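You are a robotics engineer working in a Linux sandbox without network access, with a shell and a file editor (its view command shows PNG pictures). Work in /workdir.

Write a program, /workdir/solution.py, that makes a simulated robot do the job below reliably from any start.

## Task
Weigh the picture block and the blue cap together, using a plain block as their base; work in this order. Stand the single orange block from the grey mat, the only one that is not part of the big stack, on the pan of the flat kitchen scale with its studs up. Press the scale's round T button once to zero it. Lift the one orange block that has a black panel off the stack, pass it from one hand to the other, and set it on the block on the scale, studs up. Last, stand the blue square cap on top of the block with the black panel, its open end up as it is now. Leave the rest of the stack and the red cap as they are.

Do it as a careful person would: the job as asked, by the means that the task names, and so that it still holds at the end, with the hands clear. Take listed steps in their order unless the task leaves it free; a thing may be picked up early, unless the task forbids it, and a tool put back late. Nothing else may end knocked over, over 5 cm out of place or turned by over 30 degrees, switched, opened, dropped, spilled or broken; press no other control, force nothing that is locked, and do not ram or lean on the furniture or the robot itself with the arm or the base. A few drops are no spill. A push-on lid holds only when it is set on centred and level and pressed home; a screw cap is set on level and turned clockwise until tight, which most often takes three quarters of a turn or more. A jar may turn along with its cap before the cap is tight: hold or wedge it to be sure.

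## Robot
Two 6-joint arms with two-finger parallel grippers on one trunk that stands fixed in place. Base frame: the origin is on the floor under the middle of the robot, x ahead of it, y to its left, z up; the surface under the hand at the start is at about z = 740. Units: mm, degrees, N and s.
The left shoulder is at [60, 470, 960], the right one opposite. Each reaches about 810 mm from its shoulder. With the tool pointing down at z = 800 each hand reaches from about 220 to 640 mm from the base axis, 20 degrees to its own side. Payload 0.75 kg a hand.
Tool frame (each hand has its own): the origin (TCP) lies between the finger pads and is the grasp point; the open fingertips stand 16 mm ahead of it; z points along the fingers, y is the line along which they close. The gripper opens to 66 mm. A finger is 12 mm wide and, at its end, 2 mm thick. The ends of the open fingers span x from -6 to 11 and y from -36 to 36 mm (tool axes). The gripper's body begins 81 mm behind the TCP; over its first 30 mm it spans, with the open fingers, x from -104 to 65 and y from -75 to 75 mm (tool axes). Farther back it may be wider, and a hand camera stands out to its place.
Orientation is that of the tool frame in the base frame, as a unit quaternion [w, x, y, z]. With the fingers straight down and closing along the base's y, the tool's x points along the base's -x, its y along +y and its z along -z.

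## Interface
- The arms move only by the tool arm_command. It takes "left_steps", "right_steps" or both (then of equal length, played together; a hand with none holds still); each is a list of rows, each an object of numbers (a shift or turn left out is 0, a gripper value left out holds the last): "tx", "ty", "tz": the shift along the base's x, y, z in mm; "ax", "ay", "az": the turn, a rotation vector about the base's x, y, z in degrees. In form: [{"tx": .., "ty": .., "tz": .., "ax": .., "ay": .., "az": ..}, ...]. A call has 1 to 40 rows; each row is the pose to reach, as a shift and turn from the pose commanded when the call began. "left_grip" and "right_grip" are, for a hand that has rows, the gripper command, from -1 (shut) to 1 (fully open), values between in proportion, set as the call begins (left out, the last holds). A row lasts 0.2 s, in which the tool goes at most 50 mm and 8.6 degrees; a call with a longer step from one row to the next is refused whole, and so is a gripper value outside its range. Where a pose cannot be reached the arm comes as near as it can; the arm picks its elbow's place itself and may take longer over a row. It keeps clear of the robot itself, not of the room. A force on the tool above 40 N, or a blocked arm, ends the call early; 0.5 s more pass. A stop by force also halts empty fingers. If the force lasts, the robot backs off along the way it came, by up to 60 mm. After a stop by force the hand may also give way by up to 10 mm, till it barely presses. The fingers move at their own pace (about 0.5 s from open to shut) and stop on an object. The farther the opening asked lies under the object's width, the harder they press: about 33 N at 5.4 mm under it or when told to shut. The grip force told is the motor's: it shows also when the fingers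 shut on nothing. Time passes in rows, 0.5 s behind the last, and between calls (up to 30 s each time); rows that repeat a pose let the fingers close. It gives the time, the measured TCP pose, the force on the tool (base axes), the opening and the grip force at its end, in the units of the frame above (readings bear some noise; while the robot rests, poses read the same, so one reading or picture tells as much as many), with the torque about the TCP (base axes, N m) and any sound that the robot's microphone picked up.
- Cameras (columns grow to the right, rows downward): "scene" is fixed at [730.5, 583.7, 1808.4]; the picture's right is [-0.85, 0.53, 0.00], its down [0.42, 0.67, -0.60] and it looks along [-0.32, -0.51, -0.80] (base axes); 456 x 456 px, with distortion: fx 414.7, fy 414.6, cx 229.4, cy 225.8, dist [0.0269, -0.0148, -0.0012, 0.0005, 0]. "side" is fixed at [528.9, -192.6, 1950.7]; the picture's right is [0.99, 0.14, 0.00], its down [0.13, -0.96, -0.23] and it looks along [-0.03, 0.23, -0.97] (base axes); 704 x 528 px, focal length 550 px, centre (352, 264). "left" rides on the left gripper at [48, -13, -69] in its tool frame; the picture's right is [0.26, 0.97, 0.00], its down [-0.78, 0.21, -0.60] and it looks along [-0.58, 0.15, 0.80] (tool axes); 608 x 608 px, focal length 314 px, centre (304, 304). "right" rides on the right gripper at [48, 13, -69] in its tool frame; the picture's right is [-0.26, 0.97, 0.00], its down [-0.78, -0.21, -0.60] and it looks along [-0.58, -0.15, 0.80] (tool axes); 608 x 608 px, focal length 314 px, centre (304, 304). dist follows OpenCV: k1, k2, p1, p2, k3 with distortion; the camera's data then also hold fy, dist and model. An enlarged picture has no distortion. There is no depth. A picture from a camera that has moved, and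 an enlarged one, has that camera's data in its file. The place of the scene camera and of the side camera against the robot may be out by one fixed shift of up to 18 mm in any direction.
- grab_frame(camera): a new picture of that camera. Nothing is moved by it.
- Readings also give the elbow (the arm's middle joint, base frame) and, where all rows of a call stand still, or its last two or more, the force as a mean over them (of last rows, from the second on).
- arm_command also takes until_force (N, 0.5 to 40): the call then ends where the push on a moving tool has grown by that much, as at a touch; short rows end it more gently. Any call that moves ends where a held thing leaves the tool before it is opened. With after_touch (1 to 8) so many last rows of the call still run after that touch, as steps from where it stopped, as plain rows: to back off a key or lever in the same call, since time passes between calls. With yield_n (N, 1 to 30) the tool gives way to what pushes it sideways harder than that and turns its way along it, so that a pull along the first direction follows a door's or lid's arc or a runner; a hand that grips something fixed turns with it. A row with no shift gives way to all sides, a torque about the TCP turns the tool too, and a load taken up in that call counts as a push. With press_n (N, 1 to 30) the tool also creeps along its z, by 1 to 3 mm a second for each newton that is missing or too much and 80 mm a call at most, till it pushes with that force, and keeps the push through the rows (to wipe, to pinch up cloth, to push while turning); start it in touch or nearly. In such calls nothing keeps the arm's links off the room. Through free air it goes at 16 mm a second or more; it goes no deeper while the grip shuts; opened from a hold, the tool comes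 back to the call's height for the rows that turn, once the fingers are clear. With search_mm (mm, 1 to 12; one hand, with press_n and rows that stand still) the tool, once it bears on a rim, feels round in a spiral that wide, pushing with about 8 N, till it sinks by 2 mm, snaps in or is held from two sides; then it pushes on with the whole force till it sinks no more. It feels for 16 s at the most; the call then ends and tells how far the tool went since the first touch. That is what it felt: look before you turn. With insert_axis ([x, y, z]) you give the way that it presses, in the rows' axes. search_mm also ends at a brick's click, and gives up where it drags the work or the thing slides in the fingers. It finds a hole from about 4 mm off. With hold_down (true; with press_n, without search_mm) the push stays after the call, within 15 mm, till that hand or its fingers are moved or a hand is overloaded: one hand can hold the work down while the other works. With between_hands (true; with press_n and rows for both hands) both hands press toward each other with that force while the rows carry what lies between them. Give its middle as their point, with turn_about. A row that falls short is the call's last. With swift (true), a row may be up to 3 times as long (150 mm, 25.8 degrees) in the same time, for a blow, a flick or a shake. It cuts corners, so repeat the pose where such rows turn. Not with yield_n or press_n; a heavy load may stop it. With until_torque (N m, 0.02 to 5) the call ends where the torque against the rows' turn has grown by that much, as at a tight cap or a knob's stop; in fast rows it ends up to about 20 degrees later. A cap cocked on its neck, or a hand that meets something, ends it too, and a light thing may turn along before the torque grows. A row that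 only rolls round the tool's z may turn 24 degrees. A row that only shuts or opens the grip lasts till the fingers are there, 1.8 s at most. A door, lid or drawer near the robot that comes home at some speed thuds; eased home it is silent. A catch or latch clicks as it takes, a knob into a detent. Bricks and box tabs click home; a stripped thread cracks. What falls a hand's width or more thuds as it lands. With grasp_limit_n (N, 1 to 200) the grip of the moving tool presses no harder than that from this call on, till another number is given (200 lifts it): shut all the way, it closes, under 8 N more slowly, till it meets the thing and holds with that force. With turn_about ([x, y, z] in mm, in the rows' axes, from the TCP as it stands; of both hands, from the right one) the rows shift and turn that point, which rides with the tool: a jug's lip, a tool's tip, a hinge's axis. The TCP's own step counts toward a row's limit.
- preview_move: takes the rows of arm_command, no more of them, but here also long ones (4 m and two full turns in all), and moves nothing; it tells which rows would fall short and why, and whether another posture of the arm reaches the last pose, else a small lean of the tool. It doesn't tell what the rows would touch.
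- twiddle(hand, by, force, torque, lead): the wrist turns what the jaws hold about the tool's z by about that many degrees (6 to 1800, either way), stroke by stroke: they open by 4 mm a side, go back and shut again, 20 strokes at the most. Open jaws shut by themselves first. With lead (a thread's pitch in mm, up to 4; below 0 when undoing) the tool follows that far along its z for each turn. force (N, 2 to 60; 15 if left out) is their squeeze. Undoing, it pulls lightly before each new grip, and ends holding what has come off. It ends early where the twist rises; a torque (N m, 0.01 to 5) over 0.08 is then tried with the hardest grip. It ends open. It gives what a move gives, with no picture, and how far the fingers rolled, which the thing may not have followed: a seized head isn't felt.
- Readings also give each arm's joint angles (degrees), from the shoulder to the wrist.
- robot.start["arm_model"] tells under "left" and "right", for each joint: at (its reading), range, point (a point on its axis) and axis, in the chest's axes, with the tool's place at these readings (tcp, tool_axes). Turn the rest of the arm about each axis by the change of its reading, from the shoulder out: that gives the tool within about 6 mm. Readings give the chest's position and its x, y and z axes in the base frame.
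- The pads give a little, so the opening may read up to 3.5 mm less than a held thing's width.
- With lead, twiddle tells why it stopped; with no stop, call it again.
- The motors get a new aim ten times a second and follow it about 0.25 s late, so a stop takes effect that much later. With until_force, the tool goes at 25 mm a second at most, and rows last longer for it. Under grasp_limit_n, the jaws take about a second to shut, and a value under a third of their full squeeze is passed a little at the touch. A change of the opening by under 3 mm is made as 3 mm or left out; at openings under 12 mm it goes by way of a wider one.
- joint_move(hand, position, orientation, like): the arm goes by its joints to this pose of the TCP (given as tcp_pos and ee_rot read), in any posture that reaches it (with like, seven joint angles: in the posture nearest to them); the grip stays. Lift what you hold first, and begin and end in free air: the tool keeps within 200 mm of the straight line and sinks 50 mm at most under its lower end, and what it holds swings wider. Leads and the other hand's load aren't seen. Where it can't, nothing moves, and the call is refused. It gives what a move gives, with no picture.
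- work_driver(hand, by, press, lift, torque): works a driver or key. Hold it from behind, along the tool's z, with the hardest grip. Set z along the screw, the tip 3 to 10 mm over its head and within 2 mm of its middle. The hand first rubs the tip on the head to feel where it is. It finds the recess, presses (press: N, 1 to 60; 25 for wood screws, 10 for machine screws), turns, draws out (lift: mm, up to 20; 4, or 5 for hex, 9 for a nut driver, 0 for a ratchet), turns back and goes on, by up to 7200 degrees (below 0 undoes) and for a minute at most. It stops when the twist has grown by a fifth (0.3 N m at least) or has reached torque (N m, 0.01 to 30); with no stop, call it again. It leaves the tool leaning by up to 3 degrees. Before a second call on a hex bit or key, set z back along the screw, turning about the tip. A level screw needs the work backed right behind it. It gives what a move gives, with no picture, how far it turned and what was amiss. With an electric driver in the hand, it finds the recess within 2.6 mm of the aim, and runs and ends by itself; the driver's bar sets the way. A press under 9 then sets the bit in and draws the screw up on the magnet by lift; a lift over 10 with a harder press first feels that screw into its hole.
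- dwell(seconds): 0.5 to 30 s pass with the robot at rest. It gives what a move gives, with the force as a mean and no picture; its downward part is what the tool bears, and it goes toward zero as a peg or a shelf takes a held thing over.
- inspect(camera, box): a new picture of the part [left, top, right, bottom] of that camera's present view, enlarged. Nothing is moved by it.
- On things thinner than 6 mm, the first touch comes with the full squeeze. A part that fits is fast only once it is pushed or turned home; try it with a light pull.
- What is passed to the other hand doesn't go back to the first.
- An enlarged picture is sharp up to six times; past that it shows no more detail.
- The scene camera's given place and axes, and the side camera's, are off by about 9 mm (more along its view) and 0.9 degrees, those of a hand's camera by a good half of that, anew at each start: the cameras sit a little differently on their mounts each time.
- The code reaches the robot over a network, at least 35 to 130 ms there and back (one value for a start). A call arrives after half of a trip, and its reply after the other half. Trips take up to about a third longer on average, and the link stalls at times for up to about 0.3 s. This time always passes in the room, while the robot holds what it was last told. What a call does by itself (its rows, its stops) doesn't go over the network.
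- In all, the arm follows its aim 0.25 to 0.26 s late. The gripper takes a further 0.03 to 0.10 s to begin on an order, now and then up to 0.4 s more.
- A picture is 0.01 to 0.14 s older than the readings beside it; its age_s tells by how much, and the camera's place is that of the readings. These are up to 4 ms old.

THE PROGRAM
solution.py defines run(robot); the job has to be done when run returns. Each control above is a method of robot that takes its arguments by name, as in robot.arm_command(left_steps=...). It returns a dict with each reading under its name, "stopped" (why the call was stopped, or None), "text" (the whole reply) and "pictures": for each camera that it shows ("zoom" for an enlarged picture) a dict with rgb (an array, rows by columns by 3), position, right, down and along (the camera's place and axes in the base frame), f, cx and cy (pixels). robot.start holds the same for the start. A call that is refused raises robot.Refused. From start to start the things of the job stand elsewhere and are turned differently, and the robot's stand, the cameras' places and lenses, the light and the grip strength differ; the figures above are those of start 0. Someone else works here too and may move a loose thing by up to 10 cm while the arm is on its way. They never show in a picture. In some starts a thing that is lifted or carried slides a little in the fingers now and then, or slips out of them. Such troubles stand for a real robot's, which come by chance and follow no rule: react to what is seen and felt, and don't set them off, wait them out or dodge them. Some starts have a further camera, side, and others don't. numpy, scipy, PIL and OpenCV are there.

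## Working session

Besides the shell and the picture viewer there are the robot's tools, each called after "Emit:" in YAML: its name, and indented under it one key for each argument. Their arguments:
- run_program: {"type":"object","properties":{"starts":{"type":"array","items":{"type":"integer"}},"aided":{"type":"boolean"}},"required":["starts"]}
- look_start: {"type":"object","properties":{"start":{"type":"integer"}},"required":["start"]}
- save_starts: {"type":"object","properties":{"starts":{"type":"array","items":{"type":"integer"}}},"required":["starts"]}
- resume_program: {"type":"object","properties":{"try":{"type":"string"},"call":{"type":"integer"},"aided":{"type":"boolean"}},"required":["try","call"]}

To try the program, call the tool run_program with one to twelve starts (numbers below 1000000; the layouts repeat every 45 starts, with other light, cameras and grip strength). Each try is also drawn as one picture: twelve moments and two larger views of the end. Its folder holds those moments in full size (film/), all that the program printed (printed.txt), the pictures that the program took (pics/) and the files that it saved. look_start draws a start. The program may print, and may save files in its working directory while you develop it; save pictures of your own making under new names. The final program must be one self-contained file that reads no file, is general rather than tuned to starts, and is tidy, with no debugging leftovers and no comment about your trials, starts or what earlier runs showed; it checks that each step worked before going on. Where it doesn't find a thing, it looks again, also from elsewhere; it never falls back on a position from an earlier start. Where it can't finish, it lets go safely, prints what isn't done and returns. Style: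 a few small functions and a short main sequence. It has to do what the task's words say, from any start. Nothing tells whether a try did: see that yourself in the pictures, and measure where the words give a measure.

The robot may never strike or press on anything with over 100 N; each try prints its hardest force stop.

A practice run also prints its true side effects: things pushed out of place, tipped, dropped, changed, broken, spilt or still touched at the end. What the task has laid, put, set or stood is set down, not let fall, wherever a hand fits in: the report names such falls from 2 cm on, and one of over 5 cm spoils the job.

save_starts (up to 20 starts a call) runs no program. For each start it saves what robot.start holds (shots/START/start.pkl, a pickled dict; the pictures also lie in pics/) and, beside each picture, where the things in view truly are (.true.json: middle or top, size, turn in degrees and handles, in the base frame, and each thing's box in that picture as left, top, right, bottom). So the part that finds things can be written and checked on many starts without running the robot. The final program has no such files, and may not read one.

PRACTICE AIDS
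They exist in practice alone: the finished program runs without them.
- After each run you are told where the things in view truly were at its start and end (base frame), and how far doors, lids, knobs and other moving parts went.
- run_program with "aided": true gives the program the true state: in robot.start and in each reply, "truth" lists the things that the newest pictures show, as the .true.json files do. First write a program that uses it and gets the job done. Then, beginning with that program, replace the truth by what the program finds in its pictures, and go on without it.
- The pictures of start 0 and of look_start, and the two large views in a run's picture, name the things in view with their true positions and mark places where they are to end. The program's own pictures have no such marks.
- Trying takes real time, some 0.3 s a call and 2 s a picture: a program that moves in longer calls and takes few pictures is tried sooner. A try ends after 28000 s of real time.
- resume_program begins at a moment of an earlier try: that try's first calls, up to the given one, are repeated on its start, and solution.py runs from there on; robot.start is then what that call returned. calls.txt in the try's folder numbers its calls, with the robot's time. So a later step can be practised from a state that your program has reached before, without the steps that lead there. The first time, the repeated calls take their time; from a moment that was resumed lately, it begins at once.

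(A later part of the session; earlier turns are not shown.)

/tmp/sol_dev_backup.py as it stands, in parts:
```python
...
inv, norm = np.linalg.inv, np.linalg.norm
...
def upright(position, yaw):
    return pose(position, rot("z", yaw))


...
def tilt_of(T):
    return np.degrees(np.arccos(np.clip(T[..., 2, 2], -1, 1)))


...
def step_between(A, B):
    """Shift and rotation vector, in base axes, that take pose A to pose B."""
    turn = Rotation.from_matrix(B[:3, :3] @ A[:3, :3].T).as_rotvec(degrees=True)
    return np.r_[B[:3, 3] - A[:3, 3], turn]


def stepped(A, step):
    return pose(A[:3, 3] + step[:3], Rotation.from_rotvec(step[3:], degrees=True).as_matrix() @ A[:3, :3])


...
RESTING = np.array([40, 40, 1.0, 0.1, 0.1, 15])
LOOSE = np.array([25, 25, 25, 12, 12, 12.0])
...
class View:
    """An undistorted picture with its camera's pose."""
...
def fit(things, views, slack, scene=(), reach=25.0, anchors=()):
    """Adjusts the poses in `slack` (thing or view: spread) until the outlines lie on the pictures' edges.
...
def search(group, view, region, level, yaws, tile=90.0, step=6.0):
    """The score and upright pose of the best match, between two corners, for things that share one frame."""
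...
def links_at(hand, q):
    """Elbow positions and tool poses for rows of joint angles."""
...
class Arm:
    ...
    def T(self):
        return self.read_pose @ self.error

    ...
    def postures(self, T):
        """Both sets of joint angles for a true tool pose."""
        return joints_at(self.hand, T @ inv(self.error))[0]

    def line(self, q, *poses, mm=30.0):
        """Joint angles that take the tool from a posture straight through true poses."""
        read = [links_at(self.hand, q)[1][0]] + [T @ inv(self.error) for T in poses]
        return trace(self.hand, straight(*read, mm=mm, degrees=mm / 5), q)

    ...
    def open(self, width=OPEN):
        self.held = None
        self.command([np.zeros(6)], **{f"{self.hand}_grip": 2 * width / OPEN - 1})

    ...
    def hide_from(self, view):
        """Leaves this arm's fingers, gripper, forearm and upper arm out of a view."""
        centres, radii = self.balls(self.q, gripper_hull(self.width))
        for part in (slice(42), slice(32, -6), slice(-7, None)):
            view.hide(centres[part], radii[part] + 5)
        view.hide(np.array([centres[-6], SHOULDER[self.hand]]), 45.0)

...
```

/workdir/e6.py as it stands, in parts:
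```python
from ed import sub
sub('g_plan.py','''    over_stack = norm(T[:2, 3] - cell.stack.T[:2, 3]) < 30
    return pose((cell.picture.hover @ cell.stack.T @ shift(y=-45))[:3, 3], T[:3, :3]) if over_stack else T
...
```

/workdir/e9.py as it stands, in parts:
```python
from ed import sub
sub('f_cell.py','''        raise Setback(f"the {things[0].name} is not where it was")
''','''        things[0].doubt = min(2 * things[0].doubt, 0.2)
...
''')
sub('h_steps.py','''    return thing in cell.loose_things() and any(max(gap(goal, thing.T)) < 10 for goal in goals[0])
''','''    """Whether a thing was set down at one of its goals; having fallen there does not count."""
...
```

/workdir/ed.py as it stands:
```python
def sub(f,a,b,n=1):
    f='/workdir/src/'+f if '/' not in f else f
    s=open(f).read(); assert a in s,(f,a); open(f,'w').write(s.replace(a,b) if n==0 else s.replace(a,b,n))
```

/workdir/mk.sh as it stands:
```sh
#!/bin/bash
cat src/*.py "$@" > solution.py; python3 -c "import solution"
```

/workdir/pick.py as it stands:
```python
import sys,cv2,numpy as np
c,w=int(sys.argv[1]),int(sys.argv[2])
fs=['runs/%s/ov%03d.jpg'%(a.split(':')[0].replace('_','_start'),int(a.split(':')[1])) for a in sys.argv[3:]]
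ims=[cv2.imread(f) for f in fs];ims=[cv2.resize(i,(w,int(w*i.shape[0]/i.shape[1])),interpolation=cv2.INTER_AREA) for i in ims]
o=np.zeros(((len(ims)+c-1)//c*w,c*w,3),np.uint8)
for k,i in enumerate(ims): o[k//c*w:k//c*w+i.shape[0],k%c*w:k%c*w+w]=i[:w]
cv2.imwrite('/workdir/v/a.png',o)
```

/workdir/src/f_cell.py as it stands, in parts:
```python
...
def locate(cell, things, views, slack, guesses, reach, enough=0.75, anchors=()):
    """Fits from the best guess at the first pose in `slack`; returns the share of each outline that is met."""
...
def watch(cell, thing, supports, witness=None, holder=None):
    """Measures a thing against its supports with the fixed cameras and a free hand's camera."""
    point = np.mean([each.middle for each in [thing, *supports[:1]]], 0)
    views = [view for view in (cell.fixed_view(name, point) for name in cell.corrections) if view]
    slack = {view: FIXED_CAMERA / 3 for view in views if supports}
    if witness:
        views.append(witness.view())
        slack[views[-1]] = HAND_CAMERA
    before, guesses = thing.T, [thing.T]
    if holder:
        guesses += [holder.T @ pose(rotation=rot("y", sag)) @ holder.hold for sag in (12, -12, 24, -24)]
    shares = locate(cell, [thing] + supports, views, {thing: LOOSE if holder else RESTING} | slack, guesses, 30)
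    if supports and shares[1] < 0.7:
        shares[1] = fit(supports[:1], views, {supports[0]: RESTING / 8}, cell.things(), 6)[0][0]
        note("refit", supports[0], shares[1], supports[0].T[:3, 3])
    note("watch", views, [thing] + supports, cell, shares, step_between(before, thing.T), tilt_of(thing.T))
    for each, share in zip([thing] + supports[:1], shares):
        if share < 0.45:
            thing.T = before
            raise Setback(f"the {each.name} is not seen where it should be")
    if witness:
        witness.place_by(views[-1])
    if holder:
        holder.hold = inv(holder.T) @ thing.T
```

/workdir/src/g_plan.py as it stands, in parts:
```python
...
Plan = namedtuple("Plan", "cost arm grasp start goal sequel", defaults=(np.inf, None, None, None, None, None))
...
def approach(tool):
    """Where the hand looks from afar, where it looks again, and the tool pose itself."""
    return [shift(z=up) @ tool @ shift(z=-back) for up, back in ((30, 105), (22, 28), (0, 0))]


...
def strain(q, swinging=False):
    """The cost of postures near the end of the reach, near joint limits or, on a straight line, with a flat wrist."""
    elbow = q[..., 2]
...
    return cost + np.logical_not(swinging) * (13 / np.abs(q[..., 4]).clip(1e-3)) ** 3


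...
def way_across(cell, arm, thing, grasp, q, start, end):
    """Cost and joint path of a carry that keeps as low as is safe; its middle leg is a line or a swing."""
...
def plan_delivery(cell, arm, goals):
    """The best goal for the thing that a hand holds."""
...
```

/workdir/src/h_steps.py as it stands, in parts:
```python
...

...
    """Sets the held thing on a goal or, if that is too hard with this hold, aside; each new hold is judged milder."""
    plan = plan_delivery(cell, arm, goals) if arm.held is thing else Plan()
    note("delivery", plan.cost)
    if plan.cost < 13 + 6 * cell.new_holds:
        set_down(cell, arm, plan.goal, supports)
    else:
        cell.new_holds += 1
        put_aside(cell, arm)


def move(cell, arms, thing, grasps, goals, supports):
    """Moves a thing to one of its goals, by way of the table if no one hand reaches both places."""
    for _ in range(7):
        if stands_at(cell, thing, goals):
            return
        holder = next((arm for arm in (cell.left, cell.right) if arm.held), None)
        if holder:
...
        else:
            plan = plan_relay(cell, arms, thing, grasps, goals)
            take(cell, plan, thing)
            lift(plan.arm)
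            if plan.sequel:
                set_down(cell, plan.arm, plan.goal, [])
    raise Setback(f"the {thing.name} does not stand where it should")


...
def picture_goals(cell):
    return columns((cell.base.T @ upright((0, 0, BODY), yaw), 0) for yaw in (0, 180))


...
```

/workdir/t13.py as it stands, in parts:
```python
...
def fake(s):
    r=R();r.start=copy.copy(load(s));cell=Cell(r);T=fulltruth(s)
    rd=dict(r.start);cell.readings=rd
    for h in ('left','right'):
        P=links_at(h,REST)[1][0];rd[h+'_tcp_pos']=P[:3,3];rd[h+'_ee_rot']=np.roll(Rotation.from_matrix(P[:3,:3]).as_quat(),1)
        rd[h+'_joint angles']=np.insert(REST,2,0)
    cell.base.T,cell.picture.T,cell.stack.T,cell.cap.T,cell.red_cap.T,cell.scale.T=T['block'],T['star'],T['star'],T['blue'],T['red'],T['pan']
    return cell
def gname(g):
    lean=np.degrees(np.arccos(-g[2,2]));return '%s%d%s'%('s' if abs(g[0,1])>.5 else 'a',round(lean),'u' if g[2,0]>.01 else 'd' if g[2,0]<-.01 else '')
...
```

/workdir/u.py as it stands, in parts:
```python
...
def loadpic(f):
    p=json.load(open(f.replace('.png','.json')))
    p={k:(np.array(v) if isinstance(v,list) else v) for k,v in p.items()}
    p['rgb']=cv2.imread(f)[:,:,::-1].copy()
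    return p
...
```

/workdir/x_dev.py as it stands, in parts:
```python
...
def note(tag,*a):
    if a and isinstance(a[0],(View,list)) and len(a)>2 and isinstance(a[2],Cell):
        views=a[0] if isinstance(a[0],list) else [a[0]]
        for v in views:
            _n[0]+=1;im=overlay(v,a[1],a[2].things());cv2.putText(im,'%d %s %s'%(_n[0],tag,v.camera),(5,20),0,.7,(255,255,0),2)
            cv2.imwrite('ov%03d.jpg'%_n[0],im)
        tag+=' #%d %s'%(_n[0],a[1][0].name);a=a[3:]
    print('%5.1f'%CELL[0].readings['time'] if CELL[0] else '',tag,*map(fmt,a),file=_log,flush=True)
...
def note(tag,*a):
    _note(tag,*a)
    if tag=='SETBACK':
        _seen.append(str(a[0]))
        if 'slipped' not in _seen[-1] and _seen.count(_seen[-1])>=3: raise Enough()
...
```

```bash
cd /workdir && awk '$1>60 && $1<103' runs/065_start127/log.txt | cut -c1-230 | grep -v "recheck\|locate"; awk '$1>66 && $1<78' runs/065_start127/force.txt; awk '$1>205 && $1<284' runs/065_start115/log.txt | cut -c1-200 | grep -v "recheck\|locate"
```

```text
 64.2 gripped 53.00 30.80 [ 0.4  0.4 -4.1 -0.1 -0.4  0.2]
 67.3 carry [  34.3   46.8   56.8  -12.3   34.6 -165.5] [ 47.5  15.  112.4 -52.7  56.8 -72.1] 31.68 z [54 54 54 54 54]
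 69.4 watch #8 plain block (1.00) [-0.3  3.9 -1.5  0.7  0.2  0.5] 1.14
 69.4 truth plain block (619.00 -170.00 867.00) -165.00 tilt 1 | est [ 625.2 -181.1  866.3] 104.96 1.14
 69.4 carry [  37.1   36.4   74.6  -32.3   32.3 -137. ] [ 47.6  15.  112.3 -52.2  57.7 -72.5] 32.27 z [62 62 60 58 56 54]
 73.5 watch #9 plain block (0.97) [ 7.5 16.  12.9 10.1 -5.6  0.9] 10.70
 73.5 truth plain block (404.00 -310.00 868.00) 150.00 tilt 1 | est [ 412.  -318.7  888.4] 60.63 10.70
 76.7 SETBACK the right arm was stopped: stopped in row 1 (right hand): the force on the tool passed its limit at 40 N (the readings are from after the stop); the commanded pose is now the measured one ((block (409.00 -312.00 818.
 76.7 STEP standing the plain block on the scale
 76.7 delivery inf
 76.7 carry [ 48.3  25.4 106.3 -52.9  63.4 -74.5] [ 49.9  10.2 126.8 -67.1  44.  -84.1] 43.98 z [35 55 55 55 54]
 76.7 watch #10 plain block (1.00) [-10.1 -14.7 -17.7  -8.2   6.2  -0.3] 8.46
 76.7 truth plain block (409.00 -312.00 818.00) 150.00 tilt 9 | est [ 413.9 -322.9  821.1] 59.61 8.46
 76.7 carry [ 48.3  25.4 106.3 -52.9  63.4 -74.5] [ 47.1   2.3 130.1 -66.3  36.7 -82.4] 36.73 z [18 36 54 54 54 54]
 83.9 watch #11 plain block (1.00) [-3.2  1.5  1.7  0.6 -0.8 -0.2] 0.57
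 83.9 truth plain block (402.00 -307.00 858.00) -179.00 tilt 0 | est [ 406.7 -318.4  859.4] 90.18 0.57
 86.5 watch #12 plain block (1.00) [-2.1 -0.8 -1.7 -0.   0.5 -0.1] 0.44
 86.5 truth plain block (405.00 -308.00 825.00) -179.00 tilt 1 | est [ 410.  -320.1  826.3] 90.21 0.44
 90.4 watch #13 plain block (1.00) [-0.6  0.6  0.2 -0.   0.1 -0.1] 0.69
 90.4 truth plain block (408.00 -306.00 828.00) -179.00 tilt 0 | est [ 412.6 -317.4  829.6] 90.37 0.69
 92.8 watch #14 plain block (1.00) [ 0.5 -0.4  0.2 -0.  -0.1  0.1] 0.17
 92.8 truth plain block (407.00 -308.00 827.00) -179.00 tilt 1 | est [ 411.5 -319.6  828.8] 90.58 0.17
 94.8 down [ 5.1  3.8  2.9  0.8 -1.1 -0. ] (0.20 -0.40 12.90)
 94.8 watch #15 plain block (1.00) [-3.3 -0.5 -1.4 -0.1  0.8 -0.2] 0.76
 94.8 truth plain block (408.00 -306.00 803.00) -180.00 tilt 0 | est [ 412.4 -317.5  805. ] 89.77 0.76
 99.4 watch #16 plain block (1.00) [ 1.2 -1.1  0.4  0.  -0.   0.2] 0.03
 99.4 truth plain block (406.00 -307.00 803.00) -180.00 tilt 0 | est [ 410.6 -319.1  803.9] 89.85 0.03
 99.4 travel right (35 35 35 35) 35
102.3 watch #17 plain block (1.00) [ 0.1  0.2  0.3  0.  -0.  -0. ] 0.05
102.3 truth plain block (406.00 -307.00 803.00) -180.00 tilt 0 | est [ 410.7 -318.9  804.2] 89.83 0.05
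102.3 plan plain block 7.81 right [15.8  2.7 97.8  0.  79.5 15.9] [ 410.9 -360.   740. ] True
102.3 travel right (35 35 35 35) 35
66.1 right 34.6 48.2 0.0 56.7 -12.7 35.6 -164.1 -1.3 -1.2 -11.3 0 1
67.3 right 34.3 46.9 0.0 56.7 -12.2 34.7 -165.6 17.0 13.5 -6.6 0 1
69.4 right 37.1 36.4 0.0 74.6 -32.4 32.2 -137.0 20.3 14.4 -7.2 0 1
73.5 right 48.1 13.6 0.0 111.4 -52.4 60.8 -74.1 11.3 10.5 -6.4 0 1
75.0 right 48.6 24.7 0.0 107.3 -52.8 63.2 -74.7 -12.6 -11.4 17.0 0 1
75.8 right 48.4 25.3 0.0 106.3 -53.0 63.4 -75.0 -18.5 -14.1 30.4 0 1
76.7 right 48.4 25.4 0.0 106.3 -53.0 63.3 -74.5 1.8 0.1 0.0 1 1
207.8 carry [-10.8  23.8  69.2  13.5  34.2 167.7] [-46.5  38.7  75.9 121.7 -25.6  76.3] 0.58 z [225 228  78 113 125 106  65]
212.0 watch #54 picture block (0.98) [-7.7  2.7 -7.9  1.7  4.6 -0.4] 2.43
212.0 truth picture block (729.00 188.00 903.00) -100.00 tilt 1 | est [732.8 181.  904.4] -10.75 2.43
212.0 carry [-29.9  37.4  75.   67.2  20.4 108.3] [-45.9  38.2  79.4 104.3 -24.2  92.5] 0.44 z [100 103 108 105  95  78  65]
216.9 watch #56 picture block (0.89) [1.6 1.5 6.4 2.9 0.6 0.2] 4.71
216.9 truth picture block (464.00 -99.00 852.00) -164.00 tilt 5 | est [ 467.  -108.5  854.6] -74.69 4.71
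219.8 watch #58 picture block (0.84) [ 2.4  0.2  0.9  0.1 -0.2  0.4] 0.46
219.8 truth picture block (470.00 -101.00 867.00) -164.00 tilt 1 | est [ 472.3 -109.9  869.4] -74.19 0.46
219.8 plan picture block 6.72 right [ 3.1 36.8 75.1 66.9 93.6 64.7] [411.1 245.5 860.7] False
219.8 travel right (35 35 35 35) 35
223.5 sight #59 picture block 1.00 99 [ 1.9 -2.8 -2.4 -2.5  2.4  3. ]
226.6 sight #60 picture block 1.00 99 [ 0.2  0.5 -0.4  0.2 -0.2  0.3]
232.8 gripped 52.10 32.80 [ 0.2  0.3 -2.   0.2 -0.5 -0.1]
236.5 travel left (35 35 35 35) 35
241.5 delivery inf
241.5 carry [14.7 39.8 85.2 76.9 76.9 53.6] [ 24.6  20.2 120.8 131.8  40.9  26.2] 40.89 z [62 65 66 67 68 69]
241.5 watch #62 picture block (0.85) [-2.9  0.2 -2.4  0.6  0.7  0. ] 0.93
241.5 truth picture block (468.00 -101.00 865.00) -164.00 tilt 2 | est [ 470.2 -110.4  867. ] -74.17 0.93
241.5 carry [14.7 39.8 85.2 76.9 76.9 53.6] [ 24.6  19.9 120.6 131.1  39.7  26.9] 39.73 z [63 63 65 66 68 69]
246.8 watch #64 picture block (0.91) [12.1  6.9  6.3  2.  -3.1 -0.3] 3.41
246.8 truth picture block (515.00 -106.00 878.00) 150.00 tilt 2 | est [ 516.  -116.5  878.3] -120.23 3.41
251.3 watch #66 picture block (0.89) [-0.9 -0.5  0.1 -0.1  0.2  0.3] 0.46
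251.3 truth picture block (504.00 -111.00 841.00) 150.00 tilt 2 | est [ 505.6 -121.2  841.5] -120.05 0.46
253.7 down [-1.2  1.3  0.5  0.2 -0.5  0.4] (-11.60 -6.70 8.00)
253.7 watch #68 picture block (0.91) [ 0.9  0.1  2.6 -1.3  1.  -0.1] 1.21
253.7 truth picture block (504.00 -108.00 805.00) 150.00 tilt 1 | est [ 506.4 -117.4  806.6] -119.68 1.21
258.4 watch #70 picture block (0.94) [ 0.9  0.7  1.7 -0.1 -0.1  0.2] 0.10
258.4 truth picture block (504.00 -109.00 803.00) 151.00 tilt 0 | est [ 506.5 -118.1  805.2] -119.43 0.10
258.4 travel right (35 35 35 35) 35
262.6 watch #72 picture block (0.95) [ 0.  -0.1  0.2 -0.1 -0.1  0. ] 0.20
262.6 truth picture block (504.00 -109.00 803.00) 151.00 tilt 0 | est [ 506.4 -118.2  805.4] -119.42 0.20
262.6 plan picture block 8.94 right [ 10.6  11.7 135.6 114.3  52.   31.4] [411.1 245.5 860.7] False
262.6 travel right (35 35 35 35) 35
269.8 sight #73 picture block 0.99 99 [ 2.5 -0.7 -0.2  1.8  1.1  3.4]
272.0 sight #74 picture block 0.99 99 [ 1.3 -0.2  1.7  0.4 -0.5  0.1]
279.3 gripped 53.00 32.90 [-0.1  1.  -5.7  0.2 -0.1 -0.3]
281.7 delivery 44.60
281.7 carry [ 24.6  20.5 121.3 127.7  38.5  30.2] [ 18.5  17.8 125.4 123.8  42.5  30.4] 38.46 z [63 63 63 66 69 69]
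281.7 watch #76 picture block (0.93) [-0.6 -0.6 -3.1 -0.7 -0.8  0.1] 1.35
281.7 truth picture block (501.00 -109.00 863.00) 151.00 tilt 1 | est [ 503.2 -118.5  863.6] -118.84 1.35
281.7 carry [ 24.6  20.5 121.3 127.7  38.5  30.2] [ 18.1  17.7 124.9 122.5  42.6  32.5] 38.46 z [60 60 60 65 70 70]
```

```bash
cd /workdir && cat > t36.py <<'E'
from t13 import *
c=fake(25)
c.base.T=upright((411.1,245.5,759),70);c.cap.T=upright((245,85,740),-89)
def setq(c,h,q):
    rd=c.readings;P=links_at(h,q)[1][0];rd[h+'_tcp_pos']=P[:3,3];rd[h+'_ee_rot']=np.roll(Rotation.from_matrix(P[:3,:3]).as_quat(),1)
    rd[h+'_joint angles']=np.insert(np.array(q)*getattr(c,h).signs,2,0)
for q,p,yaw in (([14.7,39.8,85.2,76.9,76.9,53.6],(472.3,-109.9,869.4-63.5),-74.19),([24.6,20.5,121.3,127.7,38.5,30.2],(506.4,-118.2,801),-119.4)):
    setq(c,'right',q);a=c.right;c.picture.T=upright(p,yaw);a.held=c.picture;a.hold=inv(a.T)@c.picture.T
    g=inv(a.hold);print('grasp',gname(g),g[:3,3])
    for G in picture_goals(c)[0]:
        print(' postures',a.postures(c.picture.hover@G@g),a.postures(G@g)[0])
        cost,path=way_across(c,a,c.picture,g,a.q,c.picture.T,c.picture.hover@G);print(' across',cost)
        if path is not None:
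            print(path[::3],strain(path).max());p2=a.line(path[-1],*approach(G@g)[::-1]);print(p2,strain(p2))
E
python3 t36.py
```

```text
grasp a72u [ 54.3   4.2 112.3]
 postures [[  64.7   70.8   11.2   -3.5  169.8   -7.1]
 [  64.7   70.8   11.2  176.5 -169.8  172.9]] [ 64.7  74.6  11.2  -2.6 166.   -6.2]
 across 100
 postures [[  62.3   45.2   49.4   12.    13.9  163.9]
 [  62.3   45.2   49.4 -168.   -13.9  -16.1]] [ 62.3  48.5  56.6  44.1   4.1 131.5]
 across 12.050492141489448
[[ 14.7  39.8  85.2  76.9  76.9  53.6]
 [ 14.7  34.   83.4  75.3  78.7  61.1]
 [ 14.7  27.9  76.6  73.2  82.2  73.7]
 [ 21.9  23.7  78.   74.6  71.2  80. ]
 [ 33.5  22.5  79.9  76.5  52.1  84.8]
 [ 45.3  25.7  74.7  72.8  33.6  95.1]
 [ 56.1  34.3  60.3  45.7  19.8 127.9]
 [ 62.3  44.8  45.7   9.4  17.8 166.7]] 9.252314187027071
[[ 62.3  45.2  49.4  12.   13.9 163.9]
 [ 62.3  45.9  52.5  16.4  10.1 159.4]
 [ 62.3  47.1  54.8  24.7   6.8 151. ]
 [ 62.3  48.5  56.6  44.1   4.1 131.5]
 [ 62.3  44.3  61.7  53.4   3.6 122.2]
 [ 62.2  40.3  66.1  59.    3.5 116.5]
 [ 62.   34.5  74.4 102.6   3.2  72.9]
 [ 61.9  29.1  81.6 127.5   4.2  47.9]
 [ 61.7  23.9  88.1 137.6   5.2  37.6]] [ 2.9  3.4  7.9 32.8 46.2 52.  66.3 30.8 16.2]
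grasp a68u [ 61.   -0.2 107.6]
 postures [[  64.6   70.3   11.2   -5.9  166.    -8.1]
 [  64.6   70.3   11.2  174.1 -166.   171.9]] [ 64.6  74.1  11.2  -4.7 162.3  -6.8]
 across 100
 postures [[  62.4   44.4   49.1   10.6   19.1  166.8]
 [  62.4   44.4   49.1 -169.4  -19.1  -13.2]] [ 62.4  47.4  57.   23.6   8.7 153.5]
 across 4.788233473641248
[[ 24.6  20.5 121.3 127.7  38.5  30.2]
 [ 24.6  12.9 119.6 116.8  33.5  43.6]
 [ 24.6   4.2 113.7  93.6  29.6  70.7]
 [ 36.6   9.  107.2  96.1  20.7  72.8]
 [ 46.5  16.2  96.7  89.9  13.5  82.7]
 [ 54.4  25.8  81.7  58.2   9.6 117.1]
 [ 60.7  38.6  59.7  17.6  14.8 159.4]] 3.2057698048931464
[[ 62.4  44.4  49.1  10.6  19.1 166.8]
 [ 62.4  45.   52.4  13.2  15.3 164.1]
 [ 62.4  46.1  55.   17.1  11.8 160.1]
 [ 62.4  47.4  57.   23.6   8.7 153.5]
 [ 62.3  43.2  61.6  25.4   8.3 151.7]
 [ 62.3  39.3  65.6  26.1   8.2 150.9]
 [ 62.1  33.5  73.5  35.4   6.6 141.5]
 [ 61.9  28.1  80.3  45.2   5.6 131.6]
 [ 61.6  22.9  86.3  53.3   5.2 123.3]] [ 3.2  2.2  2.5  4.3  4.6  4.5  8.2 12.7 15.7]
```

```bash
cd /workdir && cat > t37.py <<'E'
import re,glob,sys,numpy as np,collections
out=collections.defaultdict(list)
for f in sorted(glob.glob('runs/0[4-9]*_start*/log.txt')):
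    last=0;L=open(f).read().split('\n');off=None
    for i,l in enumerate(L):
        m=re.search(r'#(\d+) ',l)
        if m:
            n=int(m[1])-last;last=int(m[1])
            if ' watch ' in l and i+1<len(L) and ' truth ' in L[i+1]:
                t=L[i+1];a=re.search(r'\(([^)]*)\) \S+ tilt (\S+) \| est \[([^\]]*)\] \S+ (\S+)',t)
                if not a or a[2]=='None': continue
                tr=np.array(a[1].split(),float);es=np.array(a[3].split(),float)
                out[n].append((abs(es[2]-tr[2]),abs(float(a[4])-float(a[2])),f[5:-8],l[:60]))
for n in sorted(out):
    z=np.array([o[0] for o in out[n]]);t=np.array([o[1] for o in out[n]])
    print(n,len(z),'z',np.percentile(z,[50,90,99,100]).round(1),'tilt',np.percentile(t,[50,90,99,100]).round(1))
    for o in sorted(out[n])[::-1][:8]: print('    %.1f %.1f'%o[:2],o[2],o[3])
E
python3 t37.py
```

```text
1 306 z [ 1.8 11.2 17.5 20.4] tilt [ 0.3  2.2  6.8 11.7]
    20.4 9.7 065_start127  73.5 watch #9 plain block (0.97) [ 7.5 16.  12.9 10.1 -5.6 
    19.4 1.0 051_start112 303.9 watch #48 blue cap (0.81) [-0.6 -3.3 -4.4 -3.   3.   9
    17.7 3.4 052_start118 256.1 watch #40 blue cap (0.97) [-2.7  0.8 -0.1  0.3  0.3  0
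    17.5 2.9 052_start118 260.2 watch #41 blue cap (0.96) [-0.2 -0.1  0.1  0.  -0.1 -0
    17.2 5.6 052_start118 264.6 watch #42 blue cap (0.95) [ 1.4 -1.2 -1.   3.2  5.5  0
    15.7 0.7 051_start92 276.6 watch #41 blue cap (0.77) [ 6.1 20.2 -4.3  0.9  0.4 -0
    15.4 1.1 051_start92 278.5 watch #42 blue cap (0.95) [-1.  -1.4  0.2 -2.1  0.7  0
    15.1 2.8 052_start118 254.2 watch #39 blue cap (0.99) [-6.3  5.  -7.3 -1.9  4.2 -0
2 1322 z [ 1.   2.4  5.4 65.7] tilt [ 0.3  1.1  3.  12.6]
    65.7 1.1 050_start0  49.4 watch #8 plain block (0.99) [-1.5 -3.  -0.8  0.4 -0.1 
    49.6 4.8 065_start115  94.1 watch #24 plain block (0.89) [-10.4  -2.2 -14.4  -0.2 
    19.1 12.6 043_start29 298.6 watch #49 blue cap (0.75) [-20.4   6.7 -16.7   4.6  13
    16.5 4.6 052_start103 112.7 watch #12 plain block (0.91 0.57) [-8.5 -3.2  3.5 -2.8
    12.2 3.0 052_start103 107.5 watch #10 plain block (0.87 0.53) [ 7.6 -9.1  7.9 -5.2
    10.0 4.1 052_start103 117.6 watch #14 plain block (0.97 0.55) [ 0.4  1.1 -9.  -1. 
    8.8 4.3 054_start25 311.5 watch #81 picture block (0.94) [-4.  -8.   6.8 -5.3  1
    8.2 5.1 053_start103 236.2 watch #30 picture block (0.67 0.98 0.87) [13.7  0.8  3
3 1200 z [ 0.9  2.6  4.1 20.6] tilt [0.3 0.8 1.8 2.8]
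    20.6 0.2 060_start32 217.7 watch #54 picture block (0.96 0.93 0.32) [-13.   -3.4 
    6.2 0.4 042_start25 289.6 watch #71 picture block (0.83 0.83 0.94) [-2.  -0.2  4
    5.3 0.3 054_start25 370.9 watch #99 picture block (0.96 0.88 0.92) [  5.7 -18.7 
    5.0 1.8 044_start25 301.4 watch #64 picture block (0.93 0.91 0.93) [ 1.6 -6.5  1
    5.0 1.0 050_start25 319.9 watch #67 picture block (0.95 0.92 0.95) [ 2.  -6.2  1
    5.0 0.5 042_start25 271.8 watch #65 picture block (0.89 0.74 0.92) [-0.9  1.7  1
    4.8 2.3 050_start25 334.0 watch #76 picture block (0.88 0.78 0.92) [-2.   0.2  0
    4.8 0.6 044_start25 311.4 watch #70 picture block (0.83 0.76 0.93) [-0.6 -2.3  1
```

```bash
cd /workdir && awk '$2>68 && $2<78' runs/065_start127/calls.txt; ls runs/065_start127/pics | head -40 | tr '\n' ' '; python3 pick.py 3 600 065_127:8 065_127:9 065_127:10
```

```text
32 69.4 s arm_command
33 69.5 s inspect
34 69.5 s inspect
35 69.7 s grab_frame
36 73.5 s arm_command
37 73.6 s inspect
38 73.7 s grab_frame
39 75.0 s arm_command
40 75.8 s arm_command
41 76.7 s arm_command
42 76.7 s grab_frame
43 76.8 s grab_frame
44 76.9 s grab_frame
000_left.json 000_left.png 000_right.json 000_right.png 000_scene.json 000_scene.png 000_side.json 000_side.png 006_side.json 006_side.png 007_scene.json 007_scene.png 011_left.json 011_left.png 016_right.json 016_right.png 022_right.json 022_right.png 028_right.json 028_right.png 040_zoom.json 040_zoom.png 041_zoom.json 041_zoom.png 042_side.json 042_side.png 045_zoom.json 045_zoom.png 046_side.json 046_side.png 050_side.json 050_side.png 051_side.json 051_side.png 052_scene.json 052_scene.png 053_zoom.json 053_zoom.png 054_side.json 054_side.png 
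```

View /workdir/v/a.png

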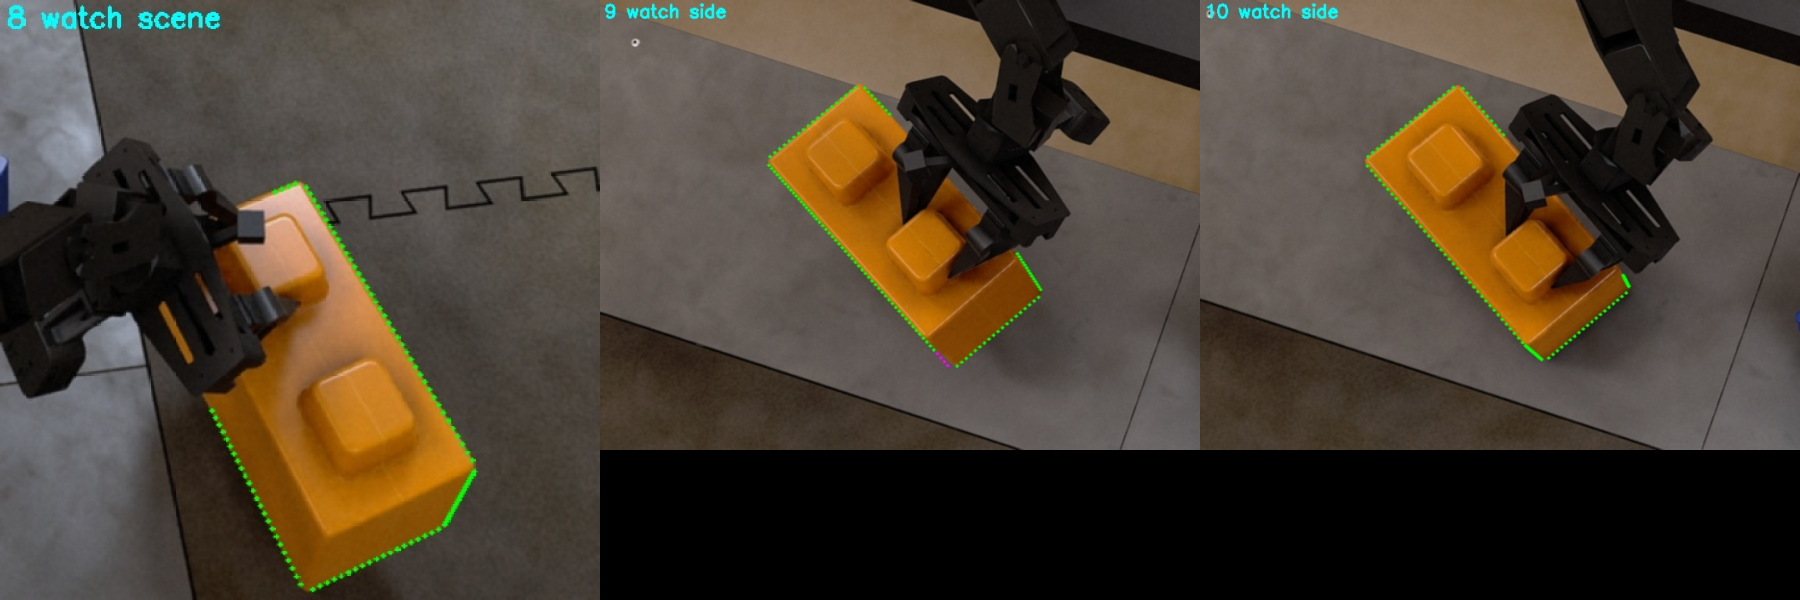

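```bash
cd /workdir && cat > t38.py <<'E'
from t13 import *
c=fake(37)
def setq(c,h,q):
    rd=c.readings;P=links_at(h,q)[1][0];rd[h+'_tcp_pos']=P[:3,3];rd[h+'_ee_rot']=np.roll(Rotation.from_matrix(P[:3,:3]).as_quat(),1)
    rd[h+'_joint angles']=np.insert(np.array(q)*getattr(c,h).signs,2,0)
setq(c,'right',[48.1,13.6,111.4,-52.4,60.8,-74.1]);c.readings['right_gripper_width']=53
p=loadpic('runs/065_start127/pics/045_zoom.png');print(p.keys())
v=View(p,'side');c.right.hide_from(v)
rng=np.random.default_rng(0)
T0=upright((404,-310,868-63.5),60)
c.base.T=T0
print(fit([c.base],[v],{c.base:np.array([25,25,.1,.01,.01,10])},[],30),c.base.T[:3,3]);T0=c.base.T
for k in (1,2,3,5):
    E=[]
    for n in range(25):
        c.base.T=stepped(T0,rng.normal(size=6)*(6,6,5,2.5,2.5,2))
        sh=fit([c.base],[v],{c.base:LOOSE/k},[],30)
        E.append(np.r_[step_between(T0,c.base.T)[2],tilt_of(c.base.T),sh[0][0]])
    E=np.abs(E);print(k,np.percentile(E,[50,90,100],axis=0).T.round(2).tolist())
E
python3 t38.py
```

```text
dict_keys(['position', 'right', 'down', 'along', 'f', 'cx', 'cy', 'age_s', 'rgb'])
[(np.float64(0.8067226890756303), 96)] [ 405.7 -318.   804.5]
1 [[23.52, 25.9, 26.14], [9.64, 10.41, 10.52], [0.97, 1.0, 1.0]]
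2 [[10.53, 11.03, 11.28], [1.63, 2.06, 2.7], [0.92, 1.0, 1.0]]
3 [[9.91, 10.68, 12.69], [1.57, 2.72, 3.52], [1.0, 1.0, 1.0]]
5 [[8.84, 9.52, 9.9], [1.78, 2.68, 4.17], [0.99, 1.0, 1.0]]
```

```bash
cd /workdir && python3 - <<'E'
from ed import sub
sub('g_plan.py','(13 / np.abs(q[..., 4]).clip(1e-3)) ** 3','(13 / np.abs(q[..., 4]).clip(6.5)) ** 3')
sub('f_cell.py','''    shares = locate(cell, [thing] + supports, views, {thing: LOOSE if holder else RESTING} | slack, guesses, 30)
''','''    spread = LOOSE * (1 if len(views) > 1 else 0.4) if holder else RESTING
    shares = locate(cell, [thing] + supports, views, {thing: spread} | slack, guesses, 30)
''')
sub('h_steps.py','''def bring_home(cell, arm, thing, goals, supports):
    """Sets the held thing on a goal or, if that is too hard with this hold, aside; each new hold is judged milder."""
    plan = plan_delivery(cell, arm, goals) if arm.held is thing else Plan()
    note("delivery", plan.cost)
    if plan.cost < 13 + 6 * cell.new_holds:
''','''def bring_home(cell, arm, thing, goals, supports, limit):
    """Sets the held thing on a goal or, if that costs too much with this hold, aside; later holds may cost more."""
    plan = plan_delivery(cell, arm, goals) if arm.held is thing else Plan()
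    note("delivery", plan.cost)
    if plan.cost < limit + 6 * cell.new_holds:
''')
sub('h_steps.py','bring_home(cell, holder, thing, goals, supports)','bring_home(cell, holder, thing, goals, supports, 13 if len(arms) > 1 else 25)')
E
(OMP_NUM_THREADS=1 python3 t32.py 1 16 24 11 7 > /tmp/a1.txt 2>&1 &) ; OMP_NUM_THREADS=1 timeout 570 python3 t32.py 25 12 34 > /tmp/a2.txt 2>&1; sleep 45; cat /tmp/a1.txt /tmp/a2.txt
```

```text
 1 base 4.6 r s60u q68>63 [0 0] 130 | press 2.6 l a15 q102 | pass 8.7 l a70u q92>67 4.7 r s60u q87>53 | cap 5.5 l a45d q92>106 (16s)
16 base 2.9 r s60u q91>64 [0 0] 119 | press 2.7 l a15u q103 | pass 8.3 l a70u q86>78 4.2 r s60u q105>54 | cap 4.0 l a30u q88>95 (16s)
24 base 3.4 r a70u q106>81 [0 0] 99 | press 2.4 l a15d q86 | pass 10.1 l a70u q72>63 3.0 r s45u q91>56 | cap 5.9 l s45u q82>84 (39s)
11 base 3.9 r a70u q92>67 [18  0] 89 | press 3.2 l a15u q110 | pass 9.4 l a70d q91>96 3.7 r a70u q72>60 | cap 7.0 l a45u q58>95 (14s)
 7 base 4.5 r a70u q90>72 [10  0] 79 | press 2.7 l a15d q113 | pass 8.4 l a70u q79>60 3.5 r a70u q85>66 | cap 4.0 l a30d q104>84 (16s)
25 base 5.8 r s60u q88>81 via 1.3 l s15d q108 [ 18 -26] 69 | press 2.6 l s15d q126 | pass 13.1 l a55u q73>71 6.0 r a70u q81>52 | cap 3.2 l s15u q111>78 (29s)
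12 base 3.6 r a70u q94>79 [18  0] 119 | press 3.3 r a25d q99 | pass 6.9 l a70u q79>63 1.9 r s45u q91>86 | cap 5.2 r s45u q149>62 (17s)
34 base 4.1 r a70u q98>90 [18  0] 109 | press 3.1 r a5 q87 | pass 6.9 l a70u q79>63 1.9 r s45u q91>82 | cap 5.3 r s45d q134>58 (17s)
```

```bash
cd /workdir && python3 - <<'E'
from ed import sub
sub('g_plan.py','''    elbow = q[..., 2]
''','''    elbow, wrist = q[..., 2], np.abs(q[..., 4])
''')
sub('g_plan.py','(13 / np.abs(q[..., 4]).clip(6.5)) ** 3','np.where(wrist < 3, 200, (13 / wrist.clip(6.5)) ** 3)')
E
./mk.sh x_dev.py; grep -n "def strain" -A6 src/g_plan.py
```

```text
54:def strain(q, swinging=False):
55-    """The cost of postures near the end of the reach, near joint limits or, on a straight line, with a flat wrist."""
56-    elbow, wrist = q[..., 2], np.abs(q[..., 4])
57-    cost = (32 / (elbow - 20).clip(1e-3)) ** 2 + (50 - elbow).clip(0) / 2 + (8 / (leeway(q) - 1).clip(1e-3)) ** 2
58-    return cost + np.logical_not(swinging) * np.where(wrist < 3, 200, (13 / wrist.clip(6.5)) ** 3)
59-
60-
```

Emit:
run_program:
  starts: [115,25,70,160,127,82,46,61,33,57]
  aided: true

```text
start 115: the program ran to its end; ended at 361 s after 370 calls; force stops 0; side effects: none; picture: runs/066_start115/film.png
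truly, at the start (base frame, mm): block middle [619.0, -177.0, 803.0], turned -137.0 degrees; scale pan top [398.0, 267.0, 758.0], turned -90.0 degrees; scale tare button middle [294.0, 212.0, 759.0], slid to -0.0 (shut 0.0, open 2.0); star block middle [744.0, 383.0, 962.0], turned -93.0 degrees; cap marker middle [257.0, 87.0, 787.0], turned -178.0 degrees
truly, at the end (base frame, mm): block middle [409.0, 252.0, 821.0], turned -20.0 degrees; scale tare button middle [294.0, 212.0, 759.0], slid to -0.0 (shut 0.0, open 2.0); star block middle [407.0, 251.0, 923.0], turned 160.0 degrees; cap marker middle [404.0, 256.0, 1034.0], turned -167.0 degrees
truly, parts that move: scale tare button slides from 0 (shut) to 2 (open) mm: -0 at the start, -0 to 2 on the way, -0 at the end

start 25: the program ran to its end; ended at 400 s after 387 calls; force stops 0; side effects: none; picture: runs/066_start25/film.png
truly, at the start (base frame, mm): block middle [619.0, -177.0, 803.0], turned -137.0 degrees; scale pan top [398.0, 267.0, 758.0], turned -90.0 degrees; scale tare button middle [294.0, 212.0, 759.0], slid to -0.0 (shut 0.0, open 2.0); star block middle [744.0, 383.0, 962.0], turned -93.0 degrees; cap marker middle [257.0, 87.0, 787.0], turned -178.0 degrees
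truly, at the end (base frame, mm): block middle [397.0, 242.0, 821.0], turned 162.0 degrees; scale tare button middle [294.0, 212.0, 759.0], slid to -0.0 (shut 0.0, open 2.0); star block middle [400.0, 242.0, 923.0], turned 162.0 degrees; cap marker middle [400.0, 246.0, 1034.0], turned 178.0 degrees
truly, parts that move: scale tare button slides from 0 (shut) to 2 (open) mm: -0 at the start, -0 to 2 on the way, -0 at the end

start 70: the program ran to its end; ended at 402 s after 421 calls; force stops 0; side effects: none; picture: runs/066_start70/film.png
truly, at the start (base frame, mm): block middle [619.0, -177.0, 803.0], turned -137.0 degrees; scale pan top [398.0, 267.0, 758.0], turned -90.0 degrees; scale tare button middle [294.0, 212.0, 759.0], slid to -0.0 (shut 0.0, open 2.0); star block middle [744.0, 383.0, 962.0], turned -93.0 degrees; cap marker middle [257.0, 87.0, 787.0], turned -178.0 degrees
truly, at the end (base frame, mm): block middle [419.0, 240.0, 821.0], turned 161.0 degrees; scale tare button middle [294.0, 212.0, 759.0], slid to -0.0 (shut 0.0, open 2.0); star block middle [419.0, 240.0, 923.0], turned 162.0 degrees; cap marker middle [415.0, 242.0, 1034.0], turned 178.0 degrees
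truly, parts that move: scale tare button slides from 0 (shut) to 2 (open) mm: -0 at the start, -0 to 2 on the way, -0 at the end

start 160: the program ran to its end; ended at 434 s after 375 calls; force stops 0; side effects: none; picture: runs/066_start160/film.png
truly, at the start (base frame, mm): block middle [619.0, -177.0, 803.0], turned -137.0 degrees; scale pan top [398.0, 267.0, 758.0], turned -90.0 degrees; scale tare button middle [294.0, 212.0, 759.0], slid to -0.0 (shut 0.0, open 2.0); star block middle [744.0, 383.0, 962.0], turned -93.0 degrees; cap marker middle [257.0, 87.0, 787.0], turned -178.0 degrees
truly, at the end (base frame, mm): block middle [398.0, 254.0, 821.0], turned 160.0 degrees; scale tare button middle [294.0, 212.0, 759.0], slid to -0.0 (shut 0.0, open 2.0); star block middle [396.0, 255.0, 923.0], turned 161.0 degrees; cap marker middle [395.0, 259.0, 1034.0], turned 177.0 degrees
truly, parts that move: scale tare button slides from 0 (shut) to 2 (open) mm: -0 at the start, -0 to 2 on the way, -0 at the end
Setback: the plain block slipped out of the right hand
Setback: the picture block slipped out of the left hand

start 127: the program ran to its end; ended at 309 s after 303 calls; force stops 0; side effects: none; picture: runs/066_start127/film.png
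truly, at the start (base frame, mm): block middle [666.0, -138.0, 803.0], turned -155.0 degrees; scale pan top [360.0, 200.0, 758.0], turned -90.0 degrees; scale tare button middle [256.0, 145.0, 759.0], slid to -0.0 (shut 0.0, open 2.0); star block middle [794.0, 433.0, 962.0], turned -93.0 degrees; cap marker middle [399.0, 11.0, 787.0], turned -124.0 degrees
truly, at the end (base frame, mm): block middle [358.0, 199.0, 821.0], turned -139.0 degrees; scale tare button middle [256.0, 145.0, 759.0], slid to -0.0 (shut 0.0, open 2.0); star block middle [357.0, 197.0, 923.0], turned -140.0 degrees; cap marker middle [356.0, 194.0, 1034.0], turned -111.0 degrees
truly, parts that move: scale tare button slides from 0 (shut) to 2 (open) mm: -0 at the start, -0 to 2 on the way, -0 at the end

start 82: the program ran to its end; ended at 398 s after 367 calls; force stops 0; side effects: none; picture: runs/066_start82/film.png
truly, at the start (base frame, mm): block middle [666.0, -138.0, 803.0], turned -155.0 degrees; scale pan top [360.0, 200.0, 758.0], turned -90.0 degrees; scale tare button middle [256.0, 145.0, 759.0], slid to -0.0 (shut 0.0, open 2.0); star block middle [794.0, 433.0, 962.0], turned -93.0 degrees; cap marker middle [399.0, 11.0, 787.0], turned -124.0 degrees
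truly, at the end (base frame, mm): block middle [379.0, 199.0, 821.0], turned -180.0 degrees; scale tare button middle [256.0, 145.0, 759.0], slid to -0.0 (shut 0.0, open 2.0); star block middle [381.0, 196.0, 923.0], turned -180.0 degrees; cap marker middle [379.0, 198.0, 1034.0], turned -135.0 degrees
truly, parts that move: scale tare button slides from 0 (shut) to 2 (open) mm: -0 at the start, -0 to 2 on the way, -0 at the end

start 46: the program ran to its end; ended at 329 s after 300 calls; force stops 0; side effects: none; picture: runs/066_start46/film.png
truly, at the start (base frame, mm): block middle [665.0, -259.0, 803.0], turned -128.0 degrees; scale pan top [348.0, 201.0, 758.0], turned -90.0 degrees; scale tare button middle [244.0, 146.0, 759.0], slid to -0.0 (shut 0.0, open 2.0); star block middle [694.0, 283.0, 962.0], turned -93.0 degrees; cap marker middle [350.0, 42.0, 787.0], turned -107.0 degrees
truly, at the end (base frame, mm): block middle [347.0, 210.0, 821.0], turned -140.0 degrees; scale tare button middle [244.0, 146.0, 759.0], slid to -0.0 (shut 0.0, open 2.0); star block middle [348.0, 211.0, 923.0], turned -139.0 degrees; cap marker middle [348.0, 210.0, 1034.0], turned 177.0 degrees
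truly, parts that move: scale tare button slides from 0 (shut) to 2 (open) mm: -0 at the start, -0 to 2 on the way, -0 at the end
Setback: the blue cap slipped out of the left hand

start 61: the program ran to its end; ended at 259 s after 255 calls; force stops 0; side effects: none; picture: runs/066_start61/film.png
truly, at the start (base frame, mm): block middle [670.0, -261.0, 803.0], turned -14.0 degrees; scale pan top [348.0, 185.0, 758.0], turned -90.0 degrees; scale tare button middle [244.0, 130.0, 759.0], slid to -0.0 (shut 0.0, open 2.0); star block middle [694.0, 233.0, 962.0], turned -93.0 degrees; cap marker middle [247.0, -31.0, 787.0], turned -95.0 degrees; scale middle [330.0, 185.0, 749.0], turned -90.0 degrees
truly, at the end (base frame, mm): block middle [351.0, 180.0, 821.0], turned 28.0 degrees; scale tare button middle [244.0, 130.0, 759.0], slid to -0.0 (shut 0.0, open 2.0); star block middle [355.0, 179.0, 923.0], turned -152.0 degrees; cap marker middle [354.0, 181.0, 1034.0], turned -106.0 degrees
truly, parts that move: scale tare button slides from 0 (shut) to 2 (open) mm: -0 at the start, -0 to 2 on the way, -0 at the end

start 33: the program ran to its end; ended at 337 s after 316 calls; force stops 0; side effects: none; picture: runs/066_start33/film.png
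truly, at the start (base frame, mm): block middle [584.0, -202.0, 803.0], turned -142.0 degrees; scale pan top [367.0, 50.0, 758.0], turned -90.0 degrees; scale tare button middle [263.0, -5.0, 759.0], slid to -0.0 (shut 0.0, open 2.0); star block middle [744.0, 283.0, 962.0], turned -93.0 degrees; cap marker middle [305.0, -275.0, 787.0], turned -120.0 degrees; cap marker middle [359.0, 270.0, 787.0], turned -90.0 degrees
truly, at the end (base frame, mm): block middle [368.0, 49.0, 821.0], turned -160.0 degrees; scale tare button middle [263.0, -5.0, 759.0], slid to -0.0 (shut 0.0, open 2.0); star block middle [371.0, 47.0, 923.0], turned -160.0 degrees; cap marker middle [370.0, 45.0, 1034.0], turned -9.0 degrees
truly, parts that move: scale tare button slides from 0 (shut) to 2 (open) mm: -0 at the start, -0 to 2 on the way, -0 at the end
Setback: not found standing: picture block
Setback: there is no way to carry the blue cap

start 57: the program ran to its end; ended at 277 s after 266 calls; force stops 0; side effects: none; picture: runs/066_start57/film.png
truly, at the start (base frame, mm): block middle [666.0, -207.0, 803.0], turned 88.0 degrees; scale pan top [316.0, 50.0, 758.0], turned -90.0 degrees; scale tare button middle [212.0, -5.0, 759.0], slid to -0.0 (shut 0.0, open 2.0); star block middle [744.0, 283.0, 962.0], turned -93.0 degrees; cap marker middle [306.0, -272.0, 787.0], turned 85.0 degrees; cap marker middle [308.0, 270.0, 787.0], turned -90.0 degrees
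truly, at the end (base frame, mm): block middle [334.0, 50.0, 821.0], turned -160.0 degrees; scale tare button middle [212.0, -5.0, 759.0], slid to -0.0 (shut 0.0, open 2.0); star block middle [336.0, 49.0, 923.0], turned -160.0 degrees; cap marker middle [334.0, 45.0, 1034.0], turned 50.0 degrees
truly, parts that move: scale tare button slides from 0 (shut) to 2 (open) mm: -0 at the start, -0 to 2 on the way, -0 at the end
```

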